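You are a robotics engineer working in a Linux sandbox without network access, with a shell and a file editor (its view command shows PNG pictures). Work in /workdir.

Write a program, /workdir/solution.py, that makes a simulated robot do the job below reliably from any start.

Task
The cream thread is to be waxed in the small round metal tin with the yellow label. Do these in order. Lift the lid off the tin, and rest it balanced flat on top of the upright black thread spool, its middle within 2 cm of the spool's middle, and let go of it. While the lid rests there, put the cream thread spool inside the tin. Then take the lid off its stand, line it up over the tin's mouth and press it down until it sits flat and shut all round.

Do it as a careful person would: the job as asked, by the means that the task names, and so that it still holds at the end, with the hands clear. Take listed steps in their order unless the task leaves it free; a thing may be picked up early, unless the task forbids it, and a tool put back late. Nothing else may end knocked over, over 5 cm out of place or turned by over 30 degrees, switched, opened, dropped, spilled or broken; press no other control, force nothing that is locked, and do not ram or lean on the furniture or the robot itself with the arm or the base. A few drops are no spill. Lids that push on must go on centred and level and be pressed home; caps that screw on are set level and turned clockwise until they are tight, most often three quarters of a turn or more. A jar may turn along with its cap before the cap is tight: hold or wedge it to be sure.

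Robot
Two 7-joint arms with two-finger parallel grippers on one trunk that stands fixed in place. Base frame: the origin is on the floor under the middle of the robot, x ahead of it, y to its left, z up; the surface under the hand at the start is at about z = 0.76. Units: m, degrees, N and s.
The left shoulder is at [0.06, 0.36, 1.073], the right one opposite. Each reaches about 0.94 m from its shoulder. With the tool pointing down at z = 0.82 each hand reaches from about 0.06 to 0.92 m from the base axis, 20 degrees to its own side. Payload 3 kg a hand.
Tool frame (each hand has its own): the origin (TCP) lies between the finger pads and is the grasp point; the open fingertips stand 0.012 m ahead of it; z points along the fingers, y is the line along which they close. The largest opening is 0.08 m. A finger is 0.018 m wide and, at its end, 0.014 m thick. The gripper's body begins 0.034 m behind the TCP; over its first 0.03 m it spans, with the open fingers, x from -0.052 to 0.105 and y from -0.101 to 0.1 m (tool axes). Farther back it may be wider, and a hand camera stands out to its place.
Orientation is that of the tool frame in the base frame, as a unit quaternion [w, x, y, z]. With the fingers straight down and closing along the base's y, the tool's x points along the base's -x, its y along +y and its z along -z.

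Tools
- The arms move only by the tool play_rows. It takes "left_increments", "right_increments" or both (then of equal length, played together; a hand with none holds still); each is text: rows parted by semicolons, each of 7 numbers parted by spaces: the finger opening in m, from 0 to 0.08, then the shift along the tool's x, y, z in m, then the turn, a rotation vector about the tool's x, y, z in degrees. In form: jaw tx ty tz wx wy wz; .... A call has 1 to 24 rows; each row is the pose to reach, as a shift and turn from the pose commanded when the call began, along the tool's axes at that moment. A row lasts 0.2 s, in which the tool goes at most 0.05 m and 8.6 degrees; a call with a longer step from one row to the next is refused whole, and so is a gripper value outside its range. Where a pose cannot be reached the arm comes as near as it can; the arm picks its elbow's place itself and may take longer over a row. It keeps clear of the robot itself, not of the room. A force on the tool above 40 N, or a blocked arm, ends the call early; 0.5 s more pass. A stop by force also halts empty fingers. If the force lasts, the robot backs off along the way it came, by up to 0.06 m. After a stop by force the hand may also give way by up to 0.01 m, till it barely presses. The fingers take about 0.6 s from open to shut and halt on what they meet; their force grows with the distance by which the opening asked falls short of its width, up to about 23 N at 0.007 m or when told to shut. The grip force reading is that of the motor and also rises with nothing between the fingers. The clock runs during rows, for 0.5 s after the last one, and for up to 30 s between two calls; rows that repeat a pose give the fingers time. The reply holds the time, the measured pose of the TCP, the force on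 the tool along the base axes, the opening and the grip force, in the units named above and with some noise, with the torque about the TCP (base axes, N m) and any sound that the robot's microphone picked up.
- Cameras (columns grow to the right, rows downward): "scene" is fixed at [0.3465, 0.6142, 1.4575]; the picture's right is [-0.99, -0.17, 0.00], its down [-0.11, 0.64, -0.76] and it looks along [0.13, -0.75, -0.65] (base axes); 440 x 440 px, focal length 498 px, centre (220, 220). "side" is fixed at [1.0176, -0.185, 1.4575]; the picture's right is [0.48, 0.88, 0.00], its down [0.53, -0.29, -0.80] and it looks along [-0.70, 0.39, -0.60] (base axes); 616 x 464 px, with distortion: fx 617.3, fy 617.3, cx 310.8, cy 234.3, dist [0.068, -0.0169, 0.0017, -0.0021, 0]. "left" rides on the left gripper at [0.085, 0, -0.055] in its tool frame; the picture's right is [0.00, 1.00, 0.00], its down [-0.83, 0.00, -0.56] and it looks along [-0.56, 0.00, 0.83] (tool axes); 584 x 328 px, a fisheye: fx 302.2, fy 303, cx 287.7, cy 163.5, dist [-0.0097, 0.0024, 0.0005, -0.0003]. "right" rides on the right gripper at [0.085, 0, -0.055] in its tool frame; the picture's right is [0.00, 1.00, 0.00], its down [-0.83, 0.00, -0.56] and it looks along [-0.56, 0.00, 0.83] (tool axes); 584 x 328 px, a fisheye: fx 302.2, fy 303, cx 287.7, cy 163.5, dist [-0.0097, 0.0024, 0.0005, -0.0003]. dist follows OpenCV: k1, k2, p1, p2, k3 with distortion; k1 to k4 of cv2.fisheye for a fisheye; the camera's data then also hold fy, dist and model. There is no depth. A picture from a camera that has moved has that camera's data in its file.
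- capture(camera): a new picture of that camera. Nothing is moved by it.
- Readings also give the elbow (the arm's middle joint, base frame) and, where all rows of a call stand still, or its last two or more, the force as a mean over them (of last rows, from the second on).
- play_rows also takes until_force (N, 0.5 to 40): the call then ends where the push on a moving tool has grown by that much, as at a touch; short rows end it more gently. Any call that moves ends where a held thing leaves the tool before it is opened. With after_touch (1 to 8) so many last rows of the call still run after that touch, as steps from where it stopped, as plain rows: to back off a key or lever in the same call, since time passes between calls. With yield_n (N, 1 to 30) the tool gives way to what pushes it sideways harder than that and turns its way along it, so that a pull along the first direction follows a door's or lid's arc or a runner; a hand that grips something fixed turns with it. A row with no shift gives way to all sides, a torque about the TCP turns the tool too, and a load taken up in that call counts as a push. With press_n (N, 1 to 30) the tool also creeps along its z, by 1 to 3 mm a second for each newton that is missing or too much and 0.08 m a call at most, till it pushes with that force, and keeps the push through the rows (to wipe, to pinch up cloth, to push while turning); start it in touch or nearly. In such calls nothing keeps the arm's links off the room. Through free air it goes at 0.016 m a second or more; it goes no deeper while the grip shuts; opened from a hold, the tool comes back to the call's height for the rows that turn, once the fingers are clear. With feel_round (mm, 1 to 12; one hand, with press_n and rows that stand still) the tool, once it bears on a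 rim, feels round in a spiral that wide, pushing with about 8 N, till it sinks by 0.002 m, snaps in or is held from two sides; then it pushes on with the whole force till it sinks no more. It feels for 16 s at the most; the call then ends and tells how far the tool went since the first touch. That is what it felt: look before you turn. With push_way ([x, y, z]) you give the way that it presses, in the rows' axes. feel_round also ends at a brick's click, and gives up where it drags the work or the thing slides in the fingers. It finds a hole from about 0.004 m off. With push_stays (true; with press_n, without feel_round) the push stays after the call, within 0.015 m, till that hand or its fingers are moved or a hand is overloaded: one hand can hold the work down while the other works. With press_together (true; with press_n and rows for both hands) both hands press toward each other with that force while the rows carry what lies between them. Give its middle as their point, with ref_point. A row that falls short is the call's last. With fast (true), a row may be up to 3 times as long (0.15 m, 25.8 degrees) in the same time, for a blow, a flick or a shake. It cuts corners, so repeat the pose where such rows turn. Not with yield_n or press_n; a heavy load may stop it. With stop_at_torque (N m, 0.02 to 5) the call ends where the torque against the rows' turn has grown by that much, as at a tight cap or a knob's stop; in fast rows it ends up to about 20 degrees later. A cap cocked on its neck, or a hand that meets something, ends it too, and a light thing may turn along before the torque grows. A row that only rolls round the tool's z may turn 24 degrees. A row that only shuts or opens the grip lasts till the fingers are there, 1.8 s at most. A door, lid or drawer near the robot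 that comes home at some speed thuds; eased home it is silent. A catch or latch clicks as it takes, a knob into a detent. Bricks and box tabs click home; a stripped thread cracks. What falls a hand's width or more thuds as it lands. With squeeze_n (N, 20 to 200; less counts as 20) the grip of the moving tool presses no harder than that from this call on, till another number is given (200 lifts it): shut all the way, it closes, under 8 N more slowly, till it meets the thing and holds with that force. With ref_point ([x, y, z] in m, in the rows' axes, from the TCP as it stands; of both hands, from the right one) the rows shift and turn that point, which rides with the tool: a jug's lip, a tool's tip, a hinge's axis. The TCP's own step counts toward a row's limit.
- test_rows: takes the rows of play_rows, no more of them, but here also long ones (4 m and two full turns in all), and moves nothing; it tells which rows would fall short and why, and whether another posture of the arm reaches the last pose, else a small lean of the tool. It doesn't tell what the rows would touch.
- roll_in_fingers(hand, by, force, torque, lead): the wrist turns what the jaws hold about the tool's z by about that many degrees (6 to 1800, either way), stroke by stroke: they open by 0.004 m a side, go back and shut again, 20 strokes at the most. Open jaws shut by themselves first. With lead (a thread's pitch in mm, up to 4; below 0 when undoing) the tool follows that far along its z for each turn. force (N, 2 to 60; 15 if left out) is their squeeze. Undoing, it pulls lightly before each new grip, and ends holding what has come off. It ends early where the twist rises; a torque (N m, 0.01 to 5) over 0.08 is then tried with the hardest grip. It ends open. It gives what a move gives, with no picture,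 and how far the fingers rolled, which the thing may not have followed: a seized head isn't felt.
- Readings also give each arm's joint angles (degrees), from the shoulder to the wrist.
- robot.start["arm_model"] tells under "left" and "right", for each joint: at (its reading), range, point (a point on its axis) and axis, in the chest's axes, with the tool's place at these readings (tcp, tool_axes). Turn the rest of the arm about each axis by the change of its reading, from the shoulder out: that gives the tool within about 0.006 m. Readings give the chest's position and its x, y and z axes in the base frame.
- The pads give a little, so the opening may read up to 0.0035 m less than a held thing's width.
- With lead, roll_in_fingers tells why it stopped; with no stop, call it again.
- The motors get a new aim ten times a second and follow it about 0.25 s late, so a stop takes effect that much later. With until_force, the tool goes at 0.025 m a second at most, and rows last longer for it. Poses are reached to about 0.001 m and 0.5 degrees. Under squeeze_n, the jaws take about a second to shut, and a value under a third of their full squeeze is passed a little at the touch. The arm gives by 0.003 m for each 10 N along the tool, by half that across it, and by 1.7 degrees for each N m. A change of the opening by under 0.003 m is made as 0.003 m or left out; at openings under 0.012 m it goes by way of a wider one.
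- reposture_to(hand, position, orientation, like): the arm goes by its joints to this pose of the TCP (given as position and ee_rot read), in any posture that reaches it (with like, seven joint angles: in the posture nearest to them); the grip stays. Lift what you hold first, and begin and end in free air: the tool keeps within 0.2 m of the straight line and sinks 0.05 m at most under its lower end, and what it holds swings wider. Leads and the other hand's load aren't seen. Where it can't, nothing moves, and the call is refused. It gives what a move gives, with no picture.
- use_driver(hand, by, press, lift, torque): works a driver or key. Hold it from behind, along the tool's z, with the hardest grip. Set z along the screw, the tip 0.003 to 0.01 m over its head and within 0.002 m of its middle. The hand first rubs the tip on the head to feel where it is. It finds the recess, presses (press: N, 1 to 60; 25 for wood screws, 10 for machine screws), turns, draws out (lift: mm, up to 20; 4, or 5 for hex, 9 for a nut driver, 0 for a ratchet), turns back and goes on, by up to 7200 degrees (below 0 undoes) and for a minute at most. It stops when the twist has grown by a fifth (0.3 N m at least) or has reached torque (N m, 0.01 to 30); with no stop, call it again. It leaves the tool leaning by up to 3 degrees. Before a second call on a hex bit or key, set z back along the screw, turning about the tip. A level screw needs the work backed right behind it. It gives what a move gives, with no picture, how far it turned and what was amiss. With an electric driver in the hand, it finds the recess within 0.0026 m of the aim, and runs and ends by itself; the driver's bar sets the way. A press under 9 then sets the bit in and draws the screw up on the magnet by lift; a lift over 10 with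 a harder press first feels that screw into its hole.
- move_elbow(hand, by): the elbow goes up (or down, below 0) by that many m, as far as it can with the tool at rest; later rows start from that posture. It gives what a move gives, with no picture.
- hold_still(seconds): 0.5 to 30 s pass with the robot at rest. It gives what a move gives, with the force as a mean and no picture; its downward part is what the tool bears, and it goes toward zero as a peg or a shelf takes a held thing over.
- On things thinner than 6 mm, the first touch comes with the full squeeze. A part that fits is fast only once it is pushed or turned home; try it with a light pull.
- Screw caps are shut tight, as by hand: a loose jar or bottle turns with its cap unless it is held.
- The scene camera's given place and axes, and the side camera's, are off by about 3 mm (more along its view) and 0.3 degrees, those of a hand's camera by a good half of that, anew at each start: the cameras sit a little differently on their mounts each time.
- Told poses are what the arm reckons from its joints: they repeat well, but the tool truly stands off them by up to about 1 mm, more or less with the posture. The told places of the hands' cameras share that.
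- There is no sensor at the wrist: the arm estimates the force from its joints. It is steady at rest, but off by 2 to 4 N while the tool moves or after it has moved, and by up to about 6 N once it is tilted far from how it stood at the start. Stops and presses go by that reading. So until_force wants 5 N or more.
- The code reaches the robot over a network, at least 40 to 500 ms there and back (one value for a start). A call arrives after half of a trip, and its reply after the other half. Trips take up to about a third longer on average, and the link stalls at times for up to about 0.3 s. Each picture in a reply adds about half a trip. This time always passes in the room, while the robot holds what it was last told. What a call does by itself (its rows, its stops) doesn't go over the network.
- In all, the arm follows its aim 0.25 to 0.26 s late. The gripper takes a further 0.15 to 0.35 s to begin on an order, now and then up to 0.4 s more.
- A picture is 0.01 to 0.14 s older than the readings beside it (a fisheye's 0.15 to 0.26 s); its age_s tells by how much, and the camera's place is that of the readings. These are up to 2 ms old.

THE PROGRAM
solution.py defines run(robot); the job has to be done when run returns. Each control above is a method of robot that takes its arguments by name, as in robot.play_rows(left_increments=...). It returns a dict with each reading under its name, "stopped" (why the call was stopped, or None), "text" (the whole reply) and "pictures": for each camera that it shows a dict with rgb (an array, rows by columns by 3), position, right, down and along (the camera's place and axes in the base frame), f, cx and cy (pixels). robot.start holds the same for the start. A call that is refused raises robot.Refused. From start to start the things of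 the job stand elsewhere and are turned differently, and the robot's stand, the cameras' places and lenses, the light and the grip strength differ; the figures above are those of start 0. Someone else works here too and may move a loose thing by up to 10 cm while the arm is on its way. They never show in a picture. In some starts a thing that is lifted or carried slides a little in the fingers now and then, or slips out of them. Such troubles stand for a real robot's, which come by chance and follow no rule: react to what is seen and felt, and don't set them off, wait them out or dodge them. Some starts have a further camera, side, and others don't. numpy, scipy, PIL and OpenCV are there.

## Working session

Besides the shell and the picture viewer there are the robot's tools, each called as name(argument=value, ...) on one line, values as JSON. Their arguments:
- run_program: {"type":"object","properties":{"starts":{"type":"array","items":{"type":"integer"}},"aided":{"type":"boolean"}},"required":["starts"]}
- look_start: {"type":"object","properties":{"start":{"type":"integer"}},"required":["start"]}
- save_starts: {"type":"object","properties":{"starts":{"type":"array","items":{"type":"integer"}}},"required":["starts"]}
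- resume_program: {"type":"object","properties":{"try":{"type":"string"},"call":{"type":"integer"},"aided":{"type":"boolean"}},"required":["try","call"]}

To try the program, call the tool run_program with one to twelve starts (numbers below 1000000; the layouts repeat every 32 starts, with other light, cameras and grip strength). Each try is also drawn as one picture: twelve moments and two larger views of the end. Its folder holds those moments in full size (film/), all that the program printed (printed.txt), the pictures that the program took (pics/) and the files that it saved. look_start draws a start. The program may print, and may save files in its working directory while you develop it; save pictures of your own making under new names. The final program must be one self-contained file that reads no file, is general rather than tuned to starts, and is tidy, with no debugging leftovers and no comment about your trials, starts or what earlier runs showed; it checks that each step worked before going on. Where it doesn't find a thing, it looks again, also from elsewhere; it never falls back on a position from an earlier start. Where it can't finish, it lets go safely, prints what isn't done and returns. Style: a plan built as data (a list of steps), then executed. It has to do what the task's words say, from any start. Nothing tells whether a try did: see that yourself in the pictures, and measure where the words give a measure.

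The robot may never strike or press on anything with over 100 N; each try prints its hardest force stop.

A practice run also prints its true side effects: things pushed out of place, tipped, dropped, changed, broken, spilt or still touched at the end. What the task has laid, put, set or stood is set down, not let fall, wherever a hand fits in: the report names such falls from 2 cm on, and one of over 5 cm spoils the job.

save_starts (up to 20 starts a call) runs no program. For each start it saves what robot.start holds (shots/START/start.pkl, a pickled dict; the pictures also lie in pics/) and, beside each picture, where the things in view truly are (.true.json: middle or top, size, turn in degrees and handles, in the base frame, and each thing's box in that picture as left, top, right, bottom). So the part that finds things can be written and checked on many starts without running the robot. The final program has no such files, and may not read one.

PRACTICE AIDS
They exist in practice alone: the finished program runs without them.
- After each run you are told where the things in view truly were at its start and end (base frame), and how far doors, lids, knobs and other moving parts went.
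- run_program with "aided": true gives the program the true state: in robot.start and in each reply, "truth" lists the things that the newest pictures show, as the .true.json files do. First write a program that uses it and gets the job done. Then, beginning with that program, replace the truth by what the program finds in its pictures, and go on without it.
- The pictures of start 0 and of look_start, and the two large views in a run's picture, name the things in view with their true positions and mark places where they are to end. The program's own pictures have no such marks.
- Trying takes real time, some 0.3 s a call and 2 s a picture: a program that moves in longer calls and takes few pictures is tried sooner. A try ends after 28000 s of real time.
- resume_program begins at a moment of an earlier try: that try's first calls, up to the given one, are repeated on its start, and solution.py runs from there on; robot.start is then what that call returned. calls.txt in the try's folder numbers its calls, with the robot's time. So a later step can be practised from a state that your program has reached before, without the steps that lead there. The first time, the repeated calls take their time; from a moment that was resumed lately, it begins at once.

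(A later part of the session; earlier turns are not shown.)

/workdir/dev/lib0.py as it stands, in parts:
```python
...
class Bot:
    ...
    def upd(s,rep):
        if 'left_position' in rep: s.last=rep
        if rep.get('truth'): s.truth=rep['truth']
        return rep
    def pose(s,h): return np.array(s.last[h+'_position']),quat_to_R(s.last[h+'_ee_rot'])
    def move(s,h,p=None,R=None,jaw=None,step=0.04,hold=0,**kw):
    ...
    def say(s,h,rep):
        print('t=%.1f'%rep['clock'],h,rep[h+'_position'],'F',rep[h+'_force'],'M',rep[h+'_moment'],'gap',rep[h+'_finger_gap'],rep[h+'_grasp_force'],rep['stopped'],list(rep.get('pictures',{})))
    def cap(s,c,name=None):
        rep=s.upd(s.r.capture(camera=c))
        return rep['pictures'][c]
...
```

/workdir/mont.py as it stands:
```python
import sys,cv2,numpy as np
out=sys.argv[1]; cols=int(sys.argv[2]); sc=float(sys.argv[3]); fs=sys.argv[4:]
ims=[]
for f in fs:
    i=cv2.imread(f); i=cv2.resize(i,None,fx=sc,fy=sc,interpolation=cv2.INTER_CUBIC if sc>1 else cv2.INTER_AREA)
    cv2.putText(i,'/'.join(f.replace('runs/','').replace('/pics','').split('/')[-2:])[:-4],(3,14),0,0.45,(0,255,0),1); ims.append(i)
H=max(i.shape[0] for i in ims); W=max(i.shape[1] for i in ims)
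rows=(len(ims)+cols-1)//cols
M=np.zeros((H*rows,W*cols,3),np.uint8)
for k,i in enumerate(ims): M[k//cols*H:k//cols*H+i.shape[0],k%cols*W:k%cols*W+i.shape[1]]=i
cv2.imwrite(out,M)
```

```bash
cd /workdir; cat $(ls -d runs/* | tail -1)/printed.txt
```

```text
t=2.3 left [0.5509, 0.3987, 1.0999] F [0.2, 2.8, -1.2] M [-0.19, 0.08, 0.11] gap 0.08 0.0 None []
t=4.7 right [0.4621, 0.0195, 0.9344] F [0.3, 0.2, -0.3] M [0.08, -0.09, 0.17] gap 0.08 0.1 None []
t=6.2 right [0.4612, 0.019, 0.8658] F [1.4, 0.8, -0.4] M [-0.21, 0.21, 0.18] gap 0.0296 0.1 None []
t=7.0 right [0.4627, 0.0198, 0.8506] F [0.2, 0.8, -1.4] M [-0.12, 0.03, 0.09] gap 0.0296 0.1 None []
t=8.2 right [0.4627, 0.0195, 0.85] F [0.4, 0.5, -1.5] M [0.03, -0.03, 0.05] gap 0.0296 0.1 None []
t=9.4 right [0.4627, 0.0195, 0.85] F [0.4, 0.5, -1.5] M [0.03, -0.03, 0.04] gap 0.0296 0.0 None []
t=10.5 right [0.4626, 0.0194, 0.8488] F [0.5, 0.3, -1.2] M [-0.02, 0.08, 0.1] gap 0.0296 0.1 None []
t=11.7 right [0.4626, 0.0196, 0.8479] F [0.8, 0.3, -0.9] M [-0.06, 0.18, 0.12] gap 0.0296 0.0 None []
t=12.9 right [0.4625, 0.0196, 0.8479] F [0.8, 0.3, -0.9] M [-0.07, 0.18, 0.11] gap 0.0296 0.0 None []
t=14.1 right [0.4626, 0.0197, 0.8474] F [0.9, 0.6, 0.7] M [-0.09, 0.21, 0.13] gap 0.0296 0.0 None []
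t=15.2 right [0.4626, 0.0197, 0.8474] F [0.5, 0.1, 1.9] M [-0.09, 0.21, 0.13] gap 0.0296 0.2 None []
t=16.4 right [0.4626, 0.0196, 0.8473] F [-0.1, -0.4, 4.1] M [-0.11, 0.23, 0.13] gap 0.0296 0.1 None []
t=17.6 right [0.4627, 0.0197, 0.8473] F [-0.7, -1.1, 6.3] M [-0.11, 0.24, 0.14] gap 0.0296 0.0 None []
t=18.8 right [0.4627, 0.0197, 0.8473] F [-0.6, -1.1, 6.4] M [-0.11, 0.26, 0.14] gap 0.0296 0.1 None []
t=19.6 right [0.4619, 0.0181, 0.8612] F [0.4, 0.9, -0.6] M [-0.03, 0.15, 0.0] gap 0.0296 0.0 None []
t=21.6 right [0.462, 0.0183, 0.8615] F [0.2, 1.0, -0.2] M [-0.04, 0.14, 0.0] gap 0.08 0.1 None []
z 0.8465
t=23.0 right [0.4616, 0.0195, 0.8469] F [0.3, 0.5, -0.5] M [0.09, 0.11, 0.19] gap 0.08 0.0 None []
t=23.8 right [0.4616, 0.0193, 0.8468] F [0.3, 0.4, -0.4] M [0.1, 0.12, 0.19] gap 0.08 0.0 None []
t=25.7 right [0.4618, 0.019, 0.8456] F [0.2, 0.6, -0.4] M [0.0, 0.09, 0.2] gap 0.0686 19.9 None []
t=27.7 right [0.4617, 0.0185, 0.8538] F [0.1, 0.9, -3.5] M [-0.05, 0.08, -0.1] gap 0.0686 20.0 None []
    small wax polish tin [0.462, 0.019, 0.804] 0 [0.768, 0.839]
    lid [0.462, 0.019, 0.842] 0 [0.84, 0.843]
t=29.6 right [0.4621, 0.0195, 0.8469] F [-0.7, 1.3, -3.3] M [0.0, -0.1, 0.13] gap 0.0686 19.8 None []
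t=31.2 right [0.462, 0.0195, 0.8468] F [-0.5, 1.8, 0.2] M [-0.1, -0.1, 0.14] gap 0.0796 0.0 None []
t=32.0 right [0.462, 0.0185, 0.8544] F [0.6, 1.6, -0.7] M [-0.17, 0.13, 0.07] gap 0.0796 0.1 None []
z 0.846
t=32.9 right [0.4629, 0.0194, 0.8472] F [-0.3, 1.4, 0.7] M [-0.28, 0.02, 0.06] gap 0.0796 0.1 None []
t=33.7 right [0.4609, 0.019, 0.8451] F [0.5, 2.0, 0.1] M [-0.17, 0.1, 0.14] gap 0.0796 0.1 None []
t=35.7 right [0.4609, 0.0192, 0.8452] F [0.1, 2.4, 0.2] M [-0.22, 0.07, 0.16] gap 0.0686 20.5 None []
t=37.7 right [0.4618, 0.0185, 0.8538] F [0.2, 1.9, -2.9] M [-0.21, 0.12, 0.0] gap 0.0686 20.5 None []
    small wax polish tin [0.463, 0.019, 0.804] 0 [0.768, 0.839]
    lid [0.463, 0.019, 0.842] 0 [0.84, 0.844]
t=39.6 right [0.4604, 0.0198, 0.8457] F [-0.2, 0.9, -2.8] M [-0.03, 0.0, 0.06] gap 0.0686 20.7 None []
t=41.1 right [0.4604, 0.0198, 0.8457] F [-0.1, 0.4, 0.5] M [0.05, -0.04, 0.14] gap 0.0796 0.1 None []
t=41.9 right [0.4622, 0.0184, 0.8553] F [-0.2, 0.2, 0.8] M [0.0, 0.05, 0.05] gap 0.0796 0.2 None []
z 0.8455
t=42.9 right [0.462, 0.0199, 0.8459] F [-0.1, 0.4, 0.9] M [0.0, 0.1, 0.22] gap 0.0796 0.1 None []
t=43.7 right [0.4621, 0.0185, 0.8449] F [0.0, 0.5, 0.6] M [0.01, 0.08, 0.18] gap 0.0796 0.1 None []
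t=45.9 right [0.462, 0.0187, 0.8449] F [-0.1, 1.0, 0.5] M [0.01, 0.07, 0.18] gap 0.0686 20.2 None []
t=47.8 right [0.4616, 0.0188, 0.8531] F [0.7, 0.5, -3.9] M [0.06, 0.03, 0.03] gap 0.0686 20.7 None []
    small wax polish tin [0.461, 0.019, 0.804] 0 [0.768, 0.839]
    lid [0.461, 0.019, 0.841] 0 [0.84, 0.843]
t=49.7 right [0.4624, 0.0187, 0.8458] F [0.6, -0.2, -3.8] M [0.07, 0.22, 0.03] gap 0.0686 20.6 None []
t=51.5 right [0.4623, 0.0187, 0.8458] F [0.6, -0.1, -0.9] M [-0.1, 0.17, 0.08] gap 0.0796 0.0 None []
t=52.3 right [0.4619, 0.0183, 0.8541] F [1.9, -0.9, -0.9] M [0.05, 0.11, -0.13] gap 0.0796 0.0 None []
z 0.845
t=53.3 right [0.4619, 0.0192, 0.846] F [1.3, 0.4, -0.5] M [-0.13, 0.14, 0.08] gap 0.0796 0.0 None []
t=54.0 right [0.4619, 0.019, 0.8448] F [1.4, 0.1, -0.7] M [0.06, 0.14, 0.09] gap 0.0796 0.1 None []
t=56.0 right [0.4619, 0.019, 0.8448] F [1.4, 0.1, -0.6] M [0.08, 0.11, 0.1] gap 0.0686 20.8 None []
t=58.0 right [0.4618, 0.0188, 0.8523] F [0.9, -0.4, -3.5] M [0.06, 0.11, -0.07] gap 0.0686 20.7 None []
    small wax polish tin [0.462, 0.019, 0.803] 0 [0.767, 0.839]
    lid [0.462, 0.019, 0.841] 0 [0.839, 0.843]
t=59.9 right [0.4621, 0.0197, 0.8463] F [0.2, 0.5, -3.0] M [-0.11, -0.02, 0.02] gap 0.0686 21.0 None []
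t=61.7 right [0.4621, 0.0197, 0.8463] F [0.4, 0.4, 0.0] M [0.01, 0.03, 0.12] gap 0.0796 0.1 None []
t=62.5 right [0.4621, 0.0183, 0.855] F [0.6, 1.1, 0.0] M [-0.26, 0.06, 0.02] gap 0.0796 0.0 None []
```

```bash
cd /workdir
cat > dev/kin.py <<'E'
import numpy as np, pickle
from scipy.spatial.transform import Rotation as Rot
def skew(a): return np.array([[0,-a[2],a[1]],[a[2],0,-a[0]],[-a[1],a[0],0]])
class Arm:
    def __init__(s,start,hand):
        m=start['arm_model'][hand]; c=np.array(start['chest position'])
        s.at=np.radians(m['at']); s.lim=np.radians(m['range']); s.pt=np.array(m['point'])+c
        s.ax=np.array(m['axis']); s.ax/=np.linalg.norm(s.ax,axis=1)[:,None]
        s.tcp=np.array(m['tcp'])+c; s.R0=Rot.from_matrix(np.array(m['tool_axes']).T).as_matrix()
        s.K=[skew(a) for a in s.ax]; s.K2=[k@k for k in s.K]
    def fk(s,q):
        R=np.eye(3); t=np.zeros(3); P=np.empty((7,3)); A=np.empty((7,3))
        for i in range(7):
            P[i]=R@s.pt[i]+t; A[i]=R@s.ax[i]
            d=q[i]-s.at[i]; Ri=np.eye(3)+np.sin(d)*s.K[i]+(1-np.cos(d))*s.K2[i]
            t=t+R@(s.pt[i]-Ri@s.pt[i]); R=R@Ri
        return R@s.tcp+t,R@s.R0,P,A
    def ik(s,p,R,q0,it=60):
        q=np.array(q0,float); mid=s.lim.mean(1); half=(s.lim[:,1]-s.lim[:,0])/2
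        for k in range(it):
            pc,Rc,P,A=s.fk(q)
            e=np.r_[p-pc,0.3*Rot.from_matrix(R@Rc.T).as_rotvec()]
            J=np.vstack([np.cross(A,pc-P).T,0.3*A.T])
            Jp=J.T@np.linalg.inv(J@J.T+1e-4*np.eye(6))
            u=(q-mid)/half
            dq=Jp@e+(np.eye(7)-Jp@J)@(-0.3*u**5)*(k<it-10)
            dq*=min(1,0.4/np.abs(dq).max())
            q=np.clip(q+dq,s.lim[:,0],s.lim[:,1])
        return q,np.linalg.norm(e)
def tool(az,tilt,flip=False):
    """z leans from straight down by tilt toward azimuth az; camera below/behind, or on top if flip"""
    R=Rot.from_euler('z',az,degrees=True).as_matrix()@Rot.from_euler('y',-tilt,degrees=True).as_matrix()@np.diag([-1.,1,-1])
    return R@np.diag([-1.,-1,1]) if flip else R
E
cat > dev/feas.py <<'E'
from kin import *
st=pickle.load(open('../shots/0/start.pkl','rb'))
rng=np.random.default_rng(0)
for tin in ([0.28,-0.11],[0.29,0.01],[0.38,-0.21],[0.46,0.02],[0.7,-0.08]):
  for hand in('left','right'):
    a=Arm(st,hand); out=[]
    for az in range(-180,180,30):
        R=tool(az,65,True); p=np.r_[tin,0.82]
        best=None
        for k in range(6):
            q0=a.at+rng.normal(0,[.5,.4,.5,.3,1.5,.6,1.5]); q0=np.clip(q0,a.lim[:,0],a.lim[:,1])
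            q,e=a.ik(p,R,q0,40)
            if e<2e-3:
                m=np.degrees(np.minimum(q-a.lim[:,0],a.lim[:,1]-q).min()); P=a.fk(q)[2]
                if P[4,2]>0.85 and P[3,2]>0.9 and (best is None or m>best[0]): best=(m,P[4,2],q)
        out.append('%d:%s'%(az,'--' if best is None else '%d/%.2f'%best[:2]))
    print(tin,hand,' '.join(out))
E
cd dev; time python3 feas.py
```

```text
[0.28, -0.11] left -180:54/0.98 -150:54/0.98 -120:40/0.98 -90:23/0.99 -60:-- -30:38/0.98 0:43/0.98 30:59/0.98 60:49/0.98 90:41/0.99 120:37/0.99 150:44/0.98
[0.28, -0.11] right -180:43/0.99 -150:51/0.99 -120:52/0.99 -90:47/0.99 -60:36/0.99 -30:22/0.99 0:13/0.96 30:0/0.99 60:1/0.98 90:7/0.99 120:19/0.99 150:31/0.99
[0.29, 0.01] left -180:57/0.99 -150:43/0.99 -120:27/0.98 -90:18/0.99 -60:-- -30:14/0.98 0:24/0.98 30:39/0.99 60:54/0.99 90:58/0.99 120:54/0.99 150:57/0.99
[0.29, 0.01] right -180:60/0.98 -150:52/0.98 -120:52/0.99 -90:56/0.98 -60:58/0.99 -30:43/0.98 0:27/0.98 30:18/0.99 60:-- 90:23/0.99 120:29/0.98 150:44/0.98
[0.38, -0.21] left -180:25/0.97 -150:46/0.97 -120:57/0.97 -90:35/0.99 -60:-- -30:36/0.98 0:52/0.97 30:45/0.97 60:23/0.97 90:-- 120:-- 150:--
[0.38, -0.21] right -180:55/0.99 -150:57/0.99 -120:52/0.99 -90:41/0.99 -60:28/0.99 -30:14/0.99 0:10/0.98 30:-- 60:8/0.99 90:18/0.99 120:31/0.99 150:45/0.99
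[0.46, 0.02] left -180:45/0.98 -150:55/0.98 -120:53/0.98 -90:40/0.98 -60:14/0.99 -30:0/0.99 0:36/0.98 30:47/0.98 60:58/0.98 90:48/0.98 120:39/0.99 150:37/0.99
[0.46, 0.02] right -180:41/0.98 -150:30/0.99 -120:31/0.99 -90:42/0.98 -60:54/0.98 -30:54/0.98 0:42/0.98 30:5/0.99 60:9/0.99 90:43/0.98 120:55/0.98 150:53/0.98
[0.7, -0.08] left -180:-- -150:-- -120:18/0.94 -90:42/0.96 -60:42/0.98 -30:0/0.96 0:45/0.97 30:38/0.96 60:-- 90:-- 120:-- 150:--
[0.7, -0.08] right -180:-- -150:-- -120:-- -90:-- -60:42/0.96 -30:54/0.97 0:25/0.98 30:-- 60:50/0.98 90:49/0.97 120:34/0.96 150:--
real	0m5.164s
user	0m5.256s
sys	0m0.040s
```

```bash
cd /workdir; cat >> dev/lib0.py <<'E'
def R_to_quat(R):
    x,y,z,w=Rot.from_matrix(R).as_quat(); return [float(w),float(x),float(y),float(z)]
def best_ik(a,p,R,near,n=12):
    rng=np.random.default_rng(0); best=None
    for k in range(n):
        q0=np.clip(near+(k>0)*rng.normal(0,[.5,.4,.5,.3,1.5,.6,1.5]),a.lim[:,0],a.lim[:,1])
        q,e=a.ik(p,R,q0,40)
        if e<2e-3:
            m=np.degrees(np.minimum(q-a.lim[:,0],a.lim[:,1]-q).min()); P=a.fk(q)[2]
            c=np.degrees(np.abs(q-near)).sum()*0.1-min(m,35)
            if P[4,2]>0.85 and P[3,2]>0.9 and (best is None or c<best[0]): best=(c,q)
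    return best[1]
def repose(b,h,p,R):
    a=Arm(b.r.start0 if hasattr(b.r,'start0') else b.r.start,h)
    q=best_ik(a,np.array(p),R,np.radians(b.last[h+'_joint angles']))
    print('like',np.degrees(q).round())
    rep=b.upd(b.r.reposture_to(hand=h,position=[float(v) for v in p],orientation=R_to_quat(R),like=[float(v) for v in np.degrees(q)]))
    b.say(h,rep); print(rep[h+'_joint angles'])
def tr(b):
    for t in b.truth:
        if t['name'] in('lid','small wax polish tin','thread spool'): print('   ',t['name'],t['centre'],t['yaw'],t['tilt'],t['foot_top_z'])
E
cat > dev/e4.py <<'E'
def run(robot):
    b=Bot(robot)
    tin=np.array([0.36,-0.011,0.0])
    az=100; u=np.array([np.cos(np.radians(az)),np.sin(np.radians(az)),0])
    Rh=tool(az,67,True); ph=tin-0.009*u+[0,0,0.819]
    repose(b,'right',ph-0.07*u+[0,0,0.12],Rh)
    b.move('right',ph-0.07*u+[0,0,0.02],Rh); b.cap('right')
    b.move('right',ph-0.03*u,Rh); b.cap('right')
    b.move('right',ph,Rh,step=0.01,until_force=8)
    b.move('right',jaw=0.06,hold=4); b.cap('right'); tr(b)
    Rl=tool(az+180,35); tip=tin+[0,0,0.8355]-0.003*u
    pl=tip-0.012*Rl[:,2]
    repose(b,'left',pl-0.08*Rl[:,2]+0.03*u,Rl); b.cap('left')
    p0,R0=b.pose('left'); t=R0.T@(pl-p0)
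    print(robot.test_rows(left_increments=';'.join('0.08 %f %f %f 0 0 0'%tuple(t*f) for f in np.linspace(.1,1,10)))['text'])
    r=b.move('left',pl-0.02*Rl[:,2],Rl,step=0.01); print(r['text'])
    r=b.move('left',pl,Rl,step=0.005,until_force=8); print(r['text'])
    b.cap('left'); b.cap('right'); b.cap('side'); b.cap('scene')
    b.move('left',jaw=0.06,hold=4)
    for k in range(8):
        t=b.pose('left')[1].T@[0,0,0.002]
        r=b.upd(robot.play_rows(left_increments=';'.join(['0.06 %f %f %f 0 0 0'%tuple(t)]*3)))
        b.say('left',r); b.say('right',r); print([l for l in r['text'].split('\n') if not l.startswith(('left','right','chest','clock'))])
        b.cap('left'); tr(b)
    b.cap('right'); b.cap('side'); b.cap('scene')
E
cat dev/kin.py dev/lib0.py dev/e4.py > solution.py
```

```text
(no output)
```

run_program(starts=[8], aided=true)

```text
start 8: the program crashed; ended at 0 s after 0 calls; force stops 0; side effects: none; picture: runs/006_start8/film.png
truly, at the start (base frame, m): small wax polish tin middle [0.36, -0.011, 0.795], turned -163.0 degrees; lid middle [0.36, -0.011, 0.833], turned -163.0 degrees; thread spool middle [0.428, 0.218, 0.781], turned -17.0 degrees; thread spool middle [0.466, -0.179, 0.781], turned 106.0 degrees; vice jaw middle [0.62, -0.368, 0.815], slid to 0.0 (shut 0.0, open 0.012); white goose feather middle [0.68, 0.104, 0.77], turned -1.0 degrees; barred wing feather middle [0.669, 0.286, 0.764], turned -21.0 degrees; tin scrap dish middle [0.58, -0.22, 0.772], turned -90.0 degrees; waste quill stub middle [0.586, -0.228, 0.766], turned -81.0 degrees; waste quill stub middle [0.574, -0.212, 0.766], turned -93.0 degrees; waste quill stub middle [0.598, -0.212, 0.766], turned -69.0 degrees; waste quill stub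 middle [0.562, -0.228, 0.766], turned -105.0 degrees; barred tail feather middle [0.684, 0.063, 0.77], turned 0.0 degrees; long feather tray middle [0.68, 0.065, 0.77], turned -90.0 degrees; speckled pheasant feather middle [0.691, 0.297, 0.763], turned -11.0 degrees; tan downy feather middle [0.696, 0.312, 0.764], turned -12.0 degrees
truly, at the end (base frame, m): small wax polish tin middle [0.36, -0.011, 0.795], turned -163.0 degrees; lid middle [0.36, -0.011, 0.833], turned -163.0 degrees; thread spool middle [0.428, 0.218, 0.781], turned -17.0 degrees; thread spool middle [0.466, -0.179, 0.781], turned 106.0 degrees; vice jaw middle [0.62, -0.368, 0.815], slid to 0.0 (shut 0.0, open 0.012); white goose feather middle [0.68, 0.104, 0.77], turned -1.0 degrees; barred wing feather middle [0.669, 0.286, 0.764], turned -21.0 degrees; tin scrap dish middle [0.58, -0.22, 0.772], turned -90.0 degrees; waste quill stub middle [0.586, -0.228, 0.766], turned -81.0 degrees; waste quill stub middle [0.574, -0.212, 0.766], turned -93.0 degrees; waste quill stub middle [0.598, -0.212, 0.766], turned -69.0 degrees; waste quill stub middle [0.562, -0.228, 0.766], turned -105.0 degrees; barred tail feather middle [0.684, 0.063, 0.77], turned 0.0 degrees; long feather tray middle [0.68, 0.065, 0.77], turned -90.0 degrees; speckled pheasant feather middle [0.691, 0.297, 0.763], turned -11.0 degrees; tan downy feather middle [0.696, 0.312, 0.764], turned -12.0 degrees
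truly, parts that move: vice jaw slides from 0 (shut) to 12 (open) mm: 0 at the start, 0 to 0 on the way, 0 at the end
Traceback (most recent call last):
  File "solution.py", line 95, in run
    repose(b,'right',ph-0.07*u+[0,0,0.12],Rh)
    ~~~~~~^^^^^^^^^^^^^^^^^^^^^^^^^^^^^^^^^^^
  File "solution.py", line 82, in repose
    a=Arm(b.r.start0 if hasattr(b.r,'start0') else b.r.start,h)
  File "solution.py", line 6, in __init__
    m=start['arm_model'][hand]; c=np.array(start['chest position'])
      ~~~~~^^^^^^^^^^^^^
TypeError: 'function' object is not subscriptable
```

```bash
cd /workdir; grep -vE "^(left_|right_|chest|clock|right joints|left joints)" $(ls -d runs/* | tail -1)/printed.txt | grep -v "thread spool"; ls $(ls -d runs/* | tail -1)/pics/*.png
```

```text
Traceback (most recent call last):
  File "solution.py", line 95, in run
    repose(b,'right',ph-0.07*u+[0,0,0.12],Rh)
    ~~~~~~^^^^^^^^^^^^^^^^^^^^^^^^^^^^^^^^^^^
  File "solution.py", line 82, in repose
    a=Arm(b.r.start0 if hasattr(b.r,'start0') else b.r.start,h)
  File "solution.py", line 6, in __init__
    m=start['arm_model'][hand]; c=np.array(start['chest position'])
      ~~~~~^^^^^^^^^^^^^
TypeError: 'function' object is not subscriptable
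runs/006_start8/pics/000_left.png
runs/006_start8/pics/000_right.png
runs/006_start8/pics/000_scene.png
runs/006_start8/pics/000_side.png
```

```bash
cd /workdir; python3 - <<'E'
import pickle
st=pickle.load(open('shots/0/start.pkl','rb'))
open('dev/model0.py','w').write('MODEL0='+repr({'arm_model':st['arm_model'],'chest position':st['chest position']})+'\n')
E
sed -i "s/a=Arm(b.r.start0.*/a=Arm(MODEL0,h)/" dev/lib0.py
cat > show.sh <<'E'
d=$(ls -d runs/* | tail -1); grep -vE "^(left_|right_|chest|clock|right joints|left joints)" $d/printed.txt | grep -v "thread spool"; ls $d/pics/*.png | xargs -n1 basename | tr '\n' ' '
E
cat dev/model0.py dev/kin.py dev/lib0.py dev/e4.py > solution.py
```

```text
(no output)
```

run_program(starts=[8], aided=true)

```text
start 8: the program ran to its end; ended at 32 s after 37 calls; force stops 0; side effects: wax tin is still touched; wax tin/cap is still touched; picture: runs/007_start8/film.png
truly, at the start (base frame, m): small wax polish tin middle [0.36, -0.011, 0.795], turned -163.0 degrees; lid middle [0.36, -0.011, 0.833], turned -163.0 degrees; thread spool middle [0.428, 0.218, 0.781], turned -17.0 degrees; thread spool middle [0.466, -0.179, 0.781], turned 106.0 degrees; vice jaw middle [0.62, -0.368, 0.815], slid to 0.0 (shut 0.0, open 0.012); white goose feather middle [0.68, 0.104, 0.77], turned -1.0 degrees; barred wing feather middle [0.669, 0.286, 0.764], turned -21.0 degrees; tin scrap dish middle [0.58, -0.22, 0.772], turned -90.0 degrees; waste quill stub middle [0.586, -0.228, 0.766], turned -81.0 degrees; waste quill stub middle [0.574, -0.212, 0.766], turned -93.0 degrees; waste quill stub middle [0.598, -0.212, 0.766], turned -69.0 degrees; waste quill stub middle [0.562, -0.228, 0.766], turned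 -105.0 degrees; barred tail feather middle [0.684, 0.063, 0.77], turned 0.0 degrees; long feather tray middle [0.68, 0.065, 0.77], turned -90.0 degrees; speckled pheasant feather middle [0.691, 0.297, 0.763], turned -11.0 degrees; tan downy feather middle [0.696, 0.312, 0.764], turned -12.0 degrees
truly, at the end (base frame, m): small wax polish tin middle [0.36, -0.011, 0.796], turned -163.0 degrees; lid middle [0.36, -0.011, 0.849], turned -163.0 degrees; thread spool middle [0.428, 0.218, 0.781], turned -17.0 degrees; thread spool middle [0.466, -0.179, 0.781], turned 106.0 degrees; white soaking dish middle [0.595, -0.08, 0.78], turned -90.0 degrees; tin scrap dish middle [0.58, -0.22, 0.772], turned -90.0 degrees; thread spool middle [0.39, 0.3, 0.781], turned -90.0 degrees; long feather tray middle [0.68, 0.065, 0.77], turned -90.0 degrees; barred tail feather middle [0.684, 0.063, 0.77], turned 0.0 degrees; black-tipped feather middle [0.688, 0.024, 0.769], turned 1.0 degrees; white goose feather middle [0.68, 0.104, 0.77], turned -1.0 degrees; sanding block middle [0.705, -0.16, 0.776], turned -80.0 degrees; art brush middle [0.72, -0.03, 0.765], turned -2.0 degrees; wooden stirring stick middle [0.695, -0.265, 0.761], turned -98.0 degrees; vice jaw middle [0.62, -0.368, 0.815], slid to 0.0 (shut 0.0, open 0.012); barred wing feather middle [0.669, 0.286, 0.764], turned -21.0 degrees
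truly, parts that move: vice jaw slides from 0 (shut) to 12 (open) mm: 0 at the start, 0 to 0 on the way, 0 at the end
p 0.0686 36.9 None []
t=26.0 right [0.3616, -0.0201, 0.8193] F [-2.0, -0.9, 1.9] M [0.11, -0.1, -0.35] gap 0.071 41.5 None []
[]
    small wax polish tin [0.36, -0.011, 0.795] -163.0 0 [0.76, 0.831]
    lid [0.36, -0.011, 0.841] -163.0 0 [0.839, 0.843]
    thread spool [0.428, 0.218, 0.781] -17.0 0 [0.76, 0.803]
    thread spool [0.466, -0.179, 0.781] 106.0 0 [0.76, 0.803]
    thread spool [0.39, 0.3, 0.781] -90.0 0 [0.76, 0.803]
t=27.4 left [0.3599, -0.0074, 0.8561] F [-0.9, -4.3, -2.0] M [0.4, 0.07, 0.34] gap 0.0686 36.0 None []
t=27.4 right [0.3616, -0.0201, 0.8193] F [-1.7, -1.3, 1.6] M [0.0, -0.11, -0.33] gap 0.071 41.8 None []
[]
    small wax polish tin [0.36, -0.011, 0.795] -163.0 0 [0.76, 0.831]
    lid [0.36, -0.011, 0.843] -163.0 0 [0.841, 0.845]
    thread spool [0.428, 0.218, 0.781] -17.0 0 [0.76, 0.803]
    thread spool [0.466, -0.179, 0.781] 106.0 0 [0.76, 0.803]
    thread spool [0.39, 0.3, 0.781] -90.0 0 [0.76, 0.803]
t=28.8 left [0.3596, -0.0074, 0.8579] F [-1.0, -3.0, -2.2] M [0.3, 0.06, 0.34] gap 0.0686 36.8 None []
t=28.8 right [0.3616, -0.0201, 0.8193] F [-1.8, -1.4, 1.6] M [-0.01, -0.13, -0.34] gap 0.071 41.9 None []
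[]
    small wax polish tin [0.36, -0.011, 0.796] -163.0 0 [0.76, 0.831]
    lid [0.36, -0.011, 0.845] -163.0 0 [0.843, 0.847]
    thread spool [0.428, 0.218, 0.781] -17.0 0 [0.76, 0.803]
    thread spool [0.466, -0.179, 0.781] 106.0 0 [0.76, 0.803]
    thread spool [0.39, 0.3, 0.781] -90.0 0 [0.76, 0.803]
t=30.1 left [0.3597, -0.0075, 0.8598] F [-0.7, -3.5, -1.4] M [0.36, 0.06, 0.34] gap 0.0686 36.3 None []
t=30.1 right [0.3616, -0.0201, 0.8193] F [-1.5, -0.9, 1.6] M [0.09, -0.08, -0.35] gap 0.071 41.9 None []
[]
    small wax polish tin [0.36, -0.011, 0.796] -163.0 0 [0.76, 0.831]
    lid [0.36, -0.011, 0.847] -163.0 0 [0.845, 0.849]
    thread spool [0.428, 0.218, 0.781] -17.0 0 [0.76, 0.803]
    thread spool [0.466, -0.179, 0.781] 106.0 0 [0.76, 0.803]
    thread spool [0.39, 0.3, 0.781] -90.0 0 [0.76, 0.803]
t=31.5 left [0.3596, -0.0073, 0.8619] F [-1.1, -3.1, -1.0] M [0.33, 0.02, 0.32] gap 0.0686 36.8 None []
t=31.5 right [0.3616, -0.0201, 0.8193] F [-1.9, -1.2, 1.6] M [0.13, -0.05, -0.36] gap 0.071 42.6 None []
[]
    small wax polish tin [0.36, -0.011, 0.795] -163.0 0 [0.76, 0.831]
    lid [0.36, -0.011, 0.849] -163.0 0 [0.847, 0.851]
    thread spool [0.428, 0.218, 0.781] -17.0 0 [0.76, 0.803]
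    thread spool [0.466, -0.179, 0.781] 106.0 0 [0.76, 0.803]
    thread spool [0.39, 0.3, 0.781] -90.0 0 [0.76, 0.803]
```

```bash
cd /workdir; sh show.sh
```

```text
like [ 13.  -3.   6. 155.  87.  66.  30.]
t=2.9 right [0.3737, -0.0887, 0.9394] F [-2.1, 1.8, 2.1] M [-0.03, 0.06, -0.23] gap 0.0799 0.0 None []
[13.5, -3.0, 5.9, 155.5, 87.2, 65.8, 30.1]
t=4.1 right [0.3741, -0.089, 0.8381] F [-0.3, 0.7, 1.1] M [-0.02, 0.05, -0.1] gap 0.0799 0.1 None []
t=5.3 right [0.3665, -0.0496, 0.8188] F [-0.9, 0.7, 2.6] M [-0.14, 0.03, -0.17] gap 0.0799 0.0 None []
t=7.3 right [0.3617, -0.0201, 0.8194] F [-0.9, -1.5, 1.7] M [0.11, -0.09, -0.22] gap 0.0799 0.0 None []
t=9.2 right [0.3614, -0.0202, 0.8194] F [-1.3, -1.6, 2.0] M [0.1, -0.08, -0.16] gap 0.071 41.6 None []
    small wax polish tin [0.36, -0.011, 0.796] -163.0 0 [0.76, 0.831]
    lid [0.36, -0.011, 0.833] -163.0 0 [0.832, 0.835]
like [  25.   -9.   24.  159.   94.   21. -119.]
t=13.5 left [0.346, 0.0673, 0.9106] F [-1.0, -4.8, -1.4] M [0.49, -0.06, 0.23] gap 0.0799 0.0 None []
[26.0, -9.1, 22.5, 158.6, 94.4, 20.8, -119.3]
every row is in reach
t=16.2 left [0.3575, 0.0048, 0.8611] F [-0.8, -3.9, -1.1] M [0.31, 0.03, 0.09] gap 0.0799 0.0 None []
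t=17.6 left [0.3595, -0.0079, 0.846] F [-0.9, -4.1, -0.2] M [0.45, 0.03, 0.33] gap 0.0799 0.1 None []
t=20.5 left [0.3595, -0.0077, 0.8465] F [0.0, -4.0, 2.0] M [0.43, 0.14, 0.32] gap 0.0686 36.6 None []
t=21.9 left [0.3595, -0.0073, 0.848] F [-1.0, -3.1, -0.8] M [0.31, -0.02, 0.29] gap 0.0686 36.6 None []
t=21.9 right [0.3614, -0.0201, 0.8194] F [-2.3, -0.7, 1.6] M [0.12, -0.07, -0.32] gap 0.071 42.0 None []
[]
    small wax polish tin [0.36, -0.011, 0.795] -163.0 0 [0.76, 0.831]
    lid [0.36, -0.011, 0.835] -163.0 0 [0.833, 0.837]
t=23.2 left [0.3596, -0.0075, 0.8501] F [-0.6, -4.0, -0.9] M [0.39, 0.02, 0.27] gap 0.0686 36.8 None []
t=23.2 right [0.3615, -0.0201, 0.8194] F [-2.4, -0.8, 1.6] M [0.12, -0.12, -0.33] gap 0.071 42.2 None []
[]
    small wax polish tin [0.36, -0.011, 0.796] -163.0 0 [0.76, 0.831]
    lid [0.36, -0.011, 0.837] -163.0 0 [0.835, 0.839]
t=24.6 left [0.3596, -0.0074, 0.8521] F [-0.7, -4.1, -1.2] M [0.39, 0.04, 0.29] gap 0.0686 36.6 None []
t=24.6 right [0.3616, -0.0201, 0.8193] F [-2.0, -0.9, 1.6] M [0.07, -0.1, -0.34] gap 0.071 42.3 None []
[]
    small wax polish tin [0.36, -0.011, 0.795] -163.0 0 [0.76, 0.831]
    lid [0.36, -0.011, 0.839] -163.0 0 [0.837, 0.841]
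t=26.0 left [0.3598, -0.0074, 0.8539] F [-0.5, -3.9, -1.5] M [0.35, 0.07, 0.28] gap 0.0686 36.9 None []
t=26.0 right [0.3616, -0.0201, 0.8193] F [-2.0, -0.9, 1.9] M [0.11, -0.1, -0.35] gap 0.071 41.5 None []
[]
    small wax polish tin [0.36, -0.011, 0.795] -163.0 0 [0.76, 0.831]
    lid [0.36, -0.011, 0.841] -163.0 0 [0.839, 0.843]
t=27.4 left [0.3599, -0.0074, 0.8561] F [-0.9, -4.3, -2.0] M [0.4, 0.07, 0.34] gap 0.0686 36.0 None []
t=27.4 right [0.3616, -0.0201, 0.8193] F [-1.7, -1.3, 1.6] M [0.0, -0.11, -0.33] gap 0.071 41.8 None []
[]
    small wax polish tin [0.36, -0.011, 0.795] -163.0 0 [0.76, 0.831]
    lid [0.36, -0.011, 0.843] -163.0 0 [0.841, 0.845]
t=28.8 left [0.3596, -0.0074, 0.8579] F [-1.0, -3.0, -2.2] M [0.3, 0.06, 0.34] gap 0.0686 36.8 None []
t=28.8 right [0.3616, -0.0201, 0.8193] F [-1.8, -1.4, 1.6] M [-0.01, -0.13, -0.34] gap 0.071 41.9 None []
[]
    small wax polish tin [0.36, -0.011, 0.796] -163.0 0 [0.76, 0.831]
    lid [0.36, -0.011, 0.845] -163.0 0 [0.843, 0.847]
t=30.1 left [0.3597, -0.0075, 0.8598] F [-0.7, -3.5, -1.4] M [0.36, 0.06, 0.34] gap 0.0686 36.3 None []
t=30.1 right [0.3616, -0.0201, 0.8193] F [-1.5, -0.9, 1.6] M [0.09, -0.08, -0.35] gap 0.071 41.9 None []
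[]
    small wax polish tin [0.36, -0.011, 0.796] -163.0 0 [0.76, 0.831]
    lid [0.36, -0.011, 0.847] -163.0 0 [0.845, 0.849]
t=31.5 left [0.3596, -0.0073, 0.8619] F [-1.1, -3.1, -1.0] M [0.33, 0.02, 0.32] gap 0.0686 36.8 None []
t=31.5 right [0.3616, -0.0201, 0.8193] F [-1.9, -1.2, 1.6] M [0.13, -0.05, -0.36] gap 0.071 42.6 None []
[]
    small wax polish tin [0.36, -0.011, 0.795] -163.0 0 [0.76, 0.831]
    lid [0.36, -0.011, 0.849] -163.0 0 [0.847, 0.851]
000_left.png 000_right.png 000_scene.png 000_side.png 003_right.png 006_right.png 009_right.png 012_left.png 016_left.png 017_right.png 018_side.png 019_scene.png 022_left.png 024_left.png 027_left.png 029_left.png 031_left.png 033_left.png 036_left.png 038_left.png 039_right.png 040_side.png 041_scene.png 
```

```bash
cd /workdir; d=runs/007_start8/pics; python3 mont.py m.png 2 1.5 $d/016_left.png $d/017_right.png $d/038_left.png $d/039_right.png; python3 -c "
import cv2,numpy as np
a=cv2.imread('$d/040_side.png'); b=cv2.imread('$d/041_scene.png')
cv2.imwrite('m2.png',cv2.resize(np.hstack([a[:440],b]),None,fx=1.7,fy=1.7,interpolation=cv2.INTER_CUBIC))"
```

```text
(no output)
```

View /workdir/m.png

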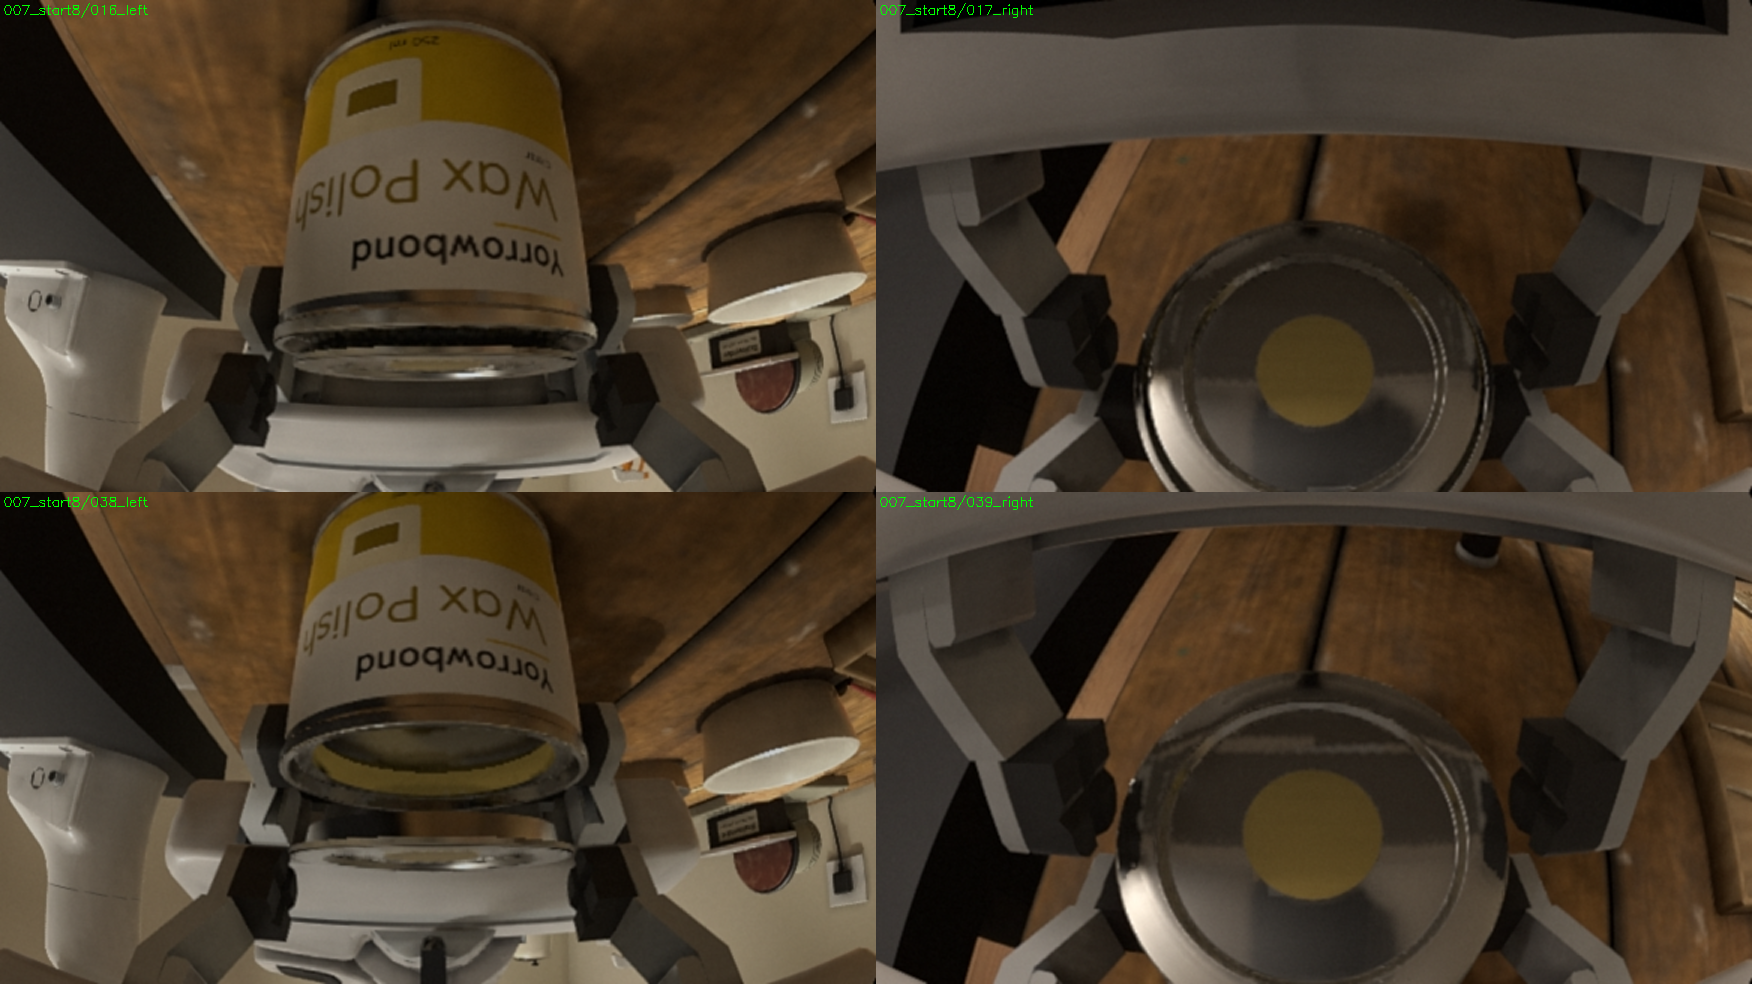

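View /workdir/m2.png

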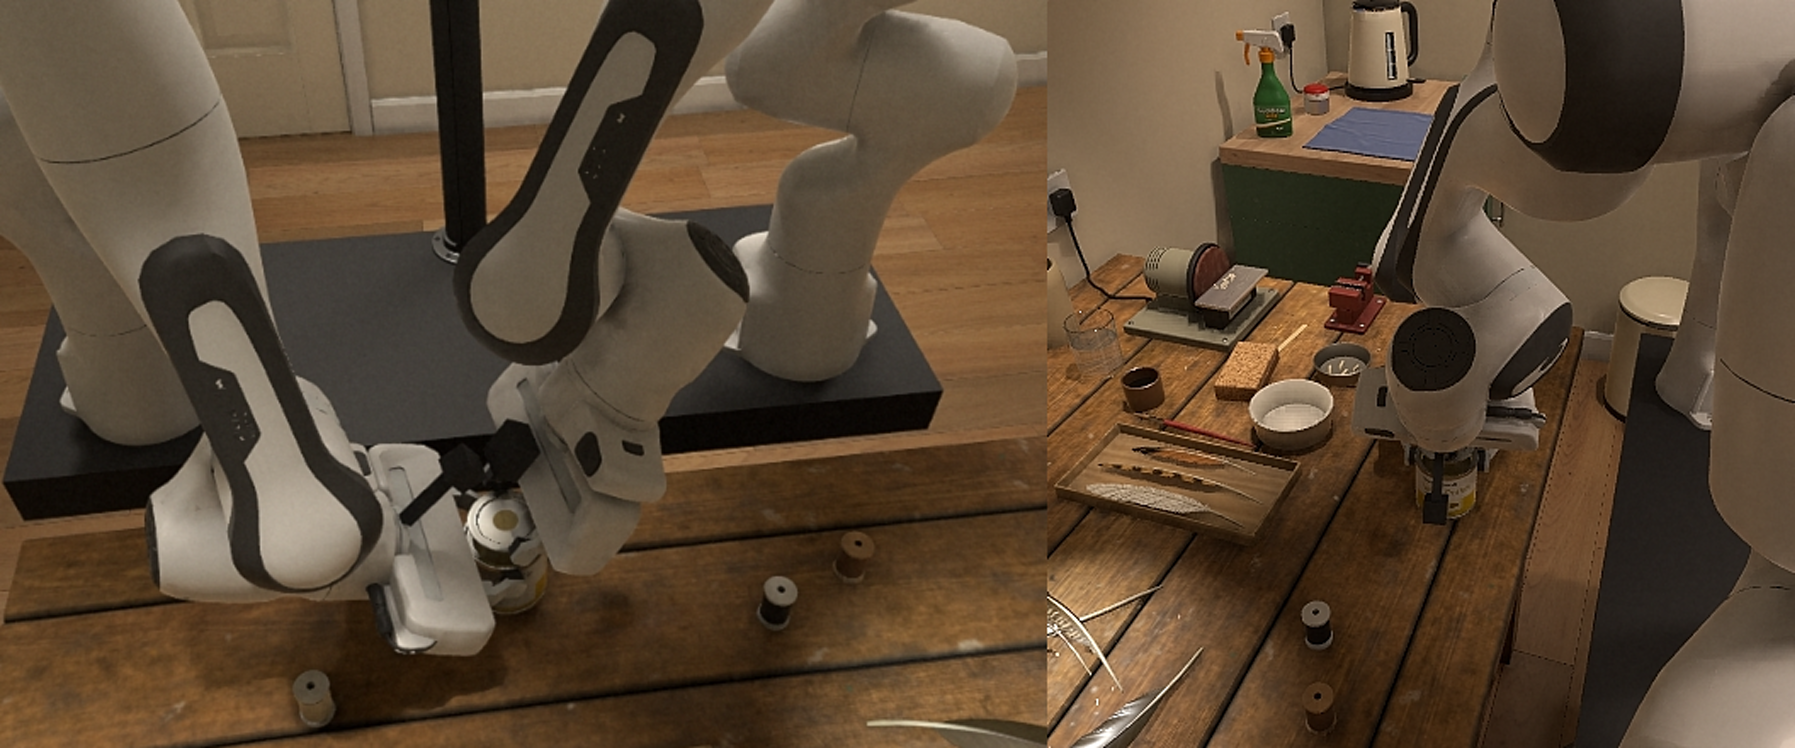

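```bash
cd /workdir; sed -n 15,21p runs/007_start8/calls.txt; cat > dev/e5.py <<'E'
def rel(b,h,d,n=3,**kw):
    t=b.pose(h)[1].T@np.array(d,float)
    r=b.upd(b.r.play_rows(**{h+'_increments':';'.join(['%f %f %f %f 0 0 0'%(b.jaw[h],*t)]*n)},**kw))
    b.say(h,r); x=[l for l in r['text'].split('\n') if not l.startswith(('left','right','chest','clock'))]
    if x: print(x)
def run(robot):
    b=Bot(robot); b.jaw={'left':0.06,'right':0.06}
    print('fine pull')
    for k in range(10):
        rel(b,'left',[0,0,0.0005]); b.say('right',b.last)
    b.cap('left'); tr(b)
    print('fine push')
    for k in range(14):
        rel(b,'left',[0,0,-0.0008])
    b.cap('left'); tr(b)
    rel(b,'left',[0,0,0.003])
    b.move('right',jaw=0.08,hold=3)
    print('lift without holder')
    for k in range(5):
        rel(b,'left',[0,0,0.0015])
    b.cap('left'); tr(b)
E
cat dev/model0.py dev/kin.py dev/lib0.py dev/e5.py > solution.py
```

```text
15 18.1 s capture
16 18.3 s capture
17 18.4 s capture
18 20.5 s play_rows
19 21.9 s play_rows
20 21.9 s capture
21 23.2 s play_rows
```

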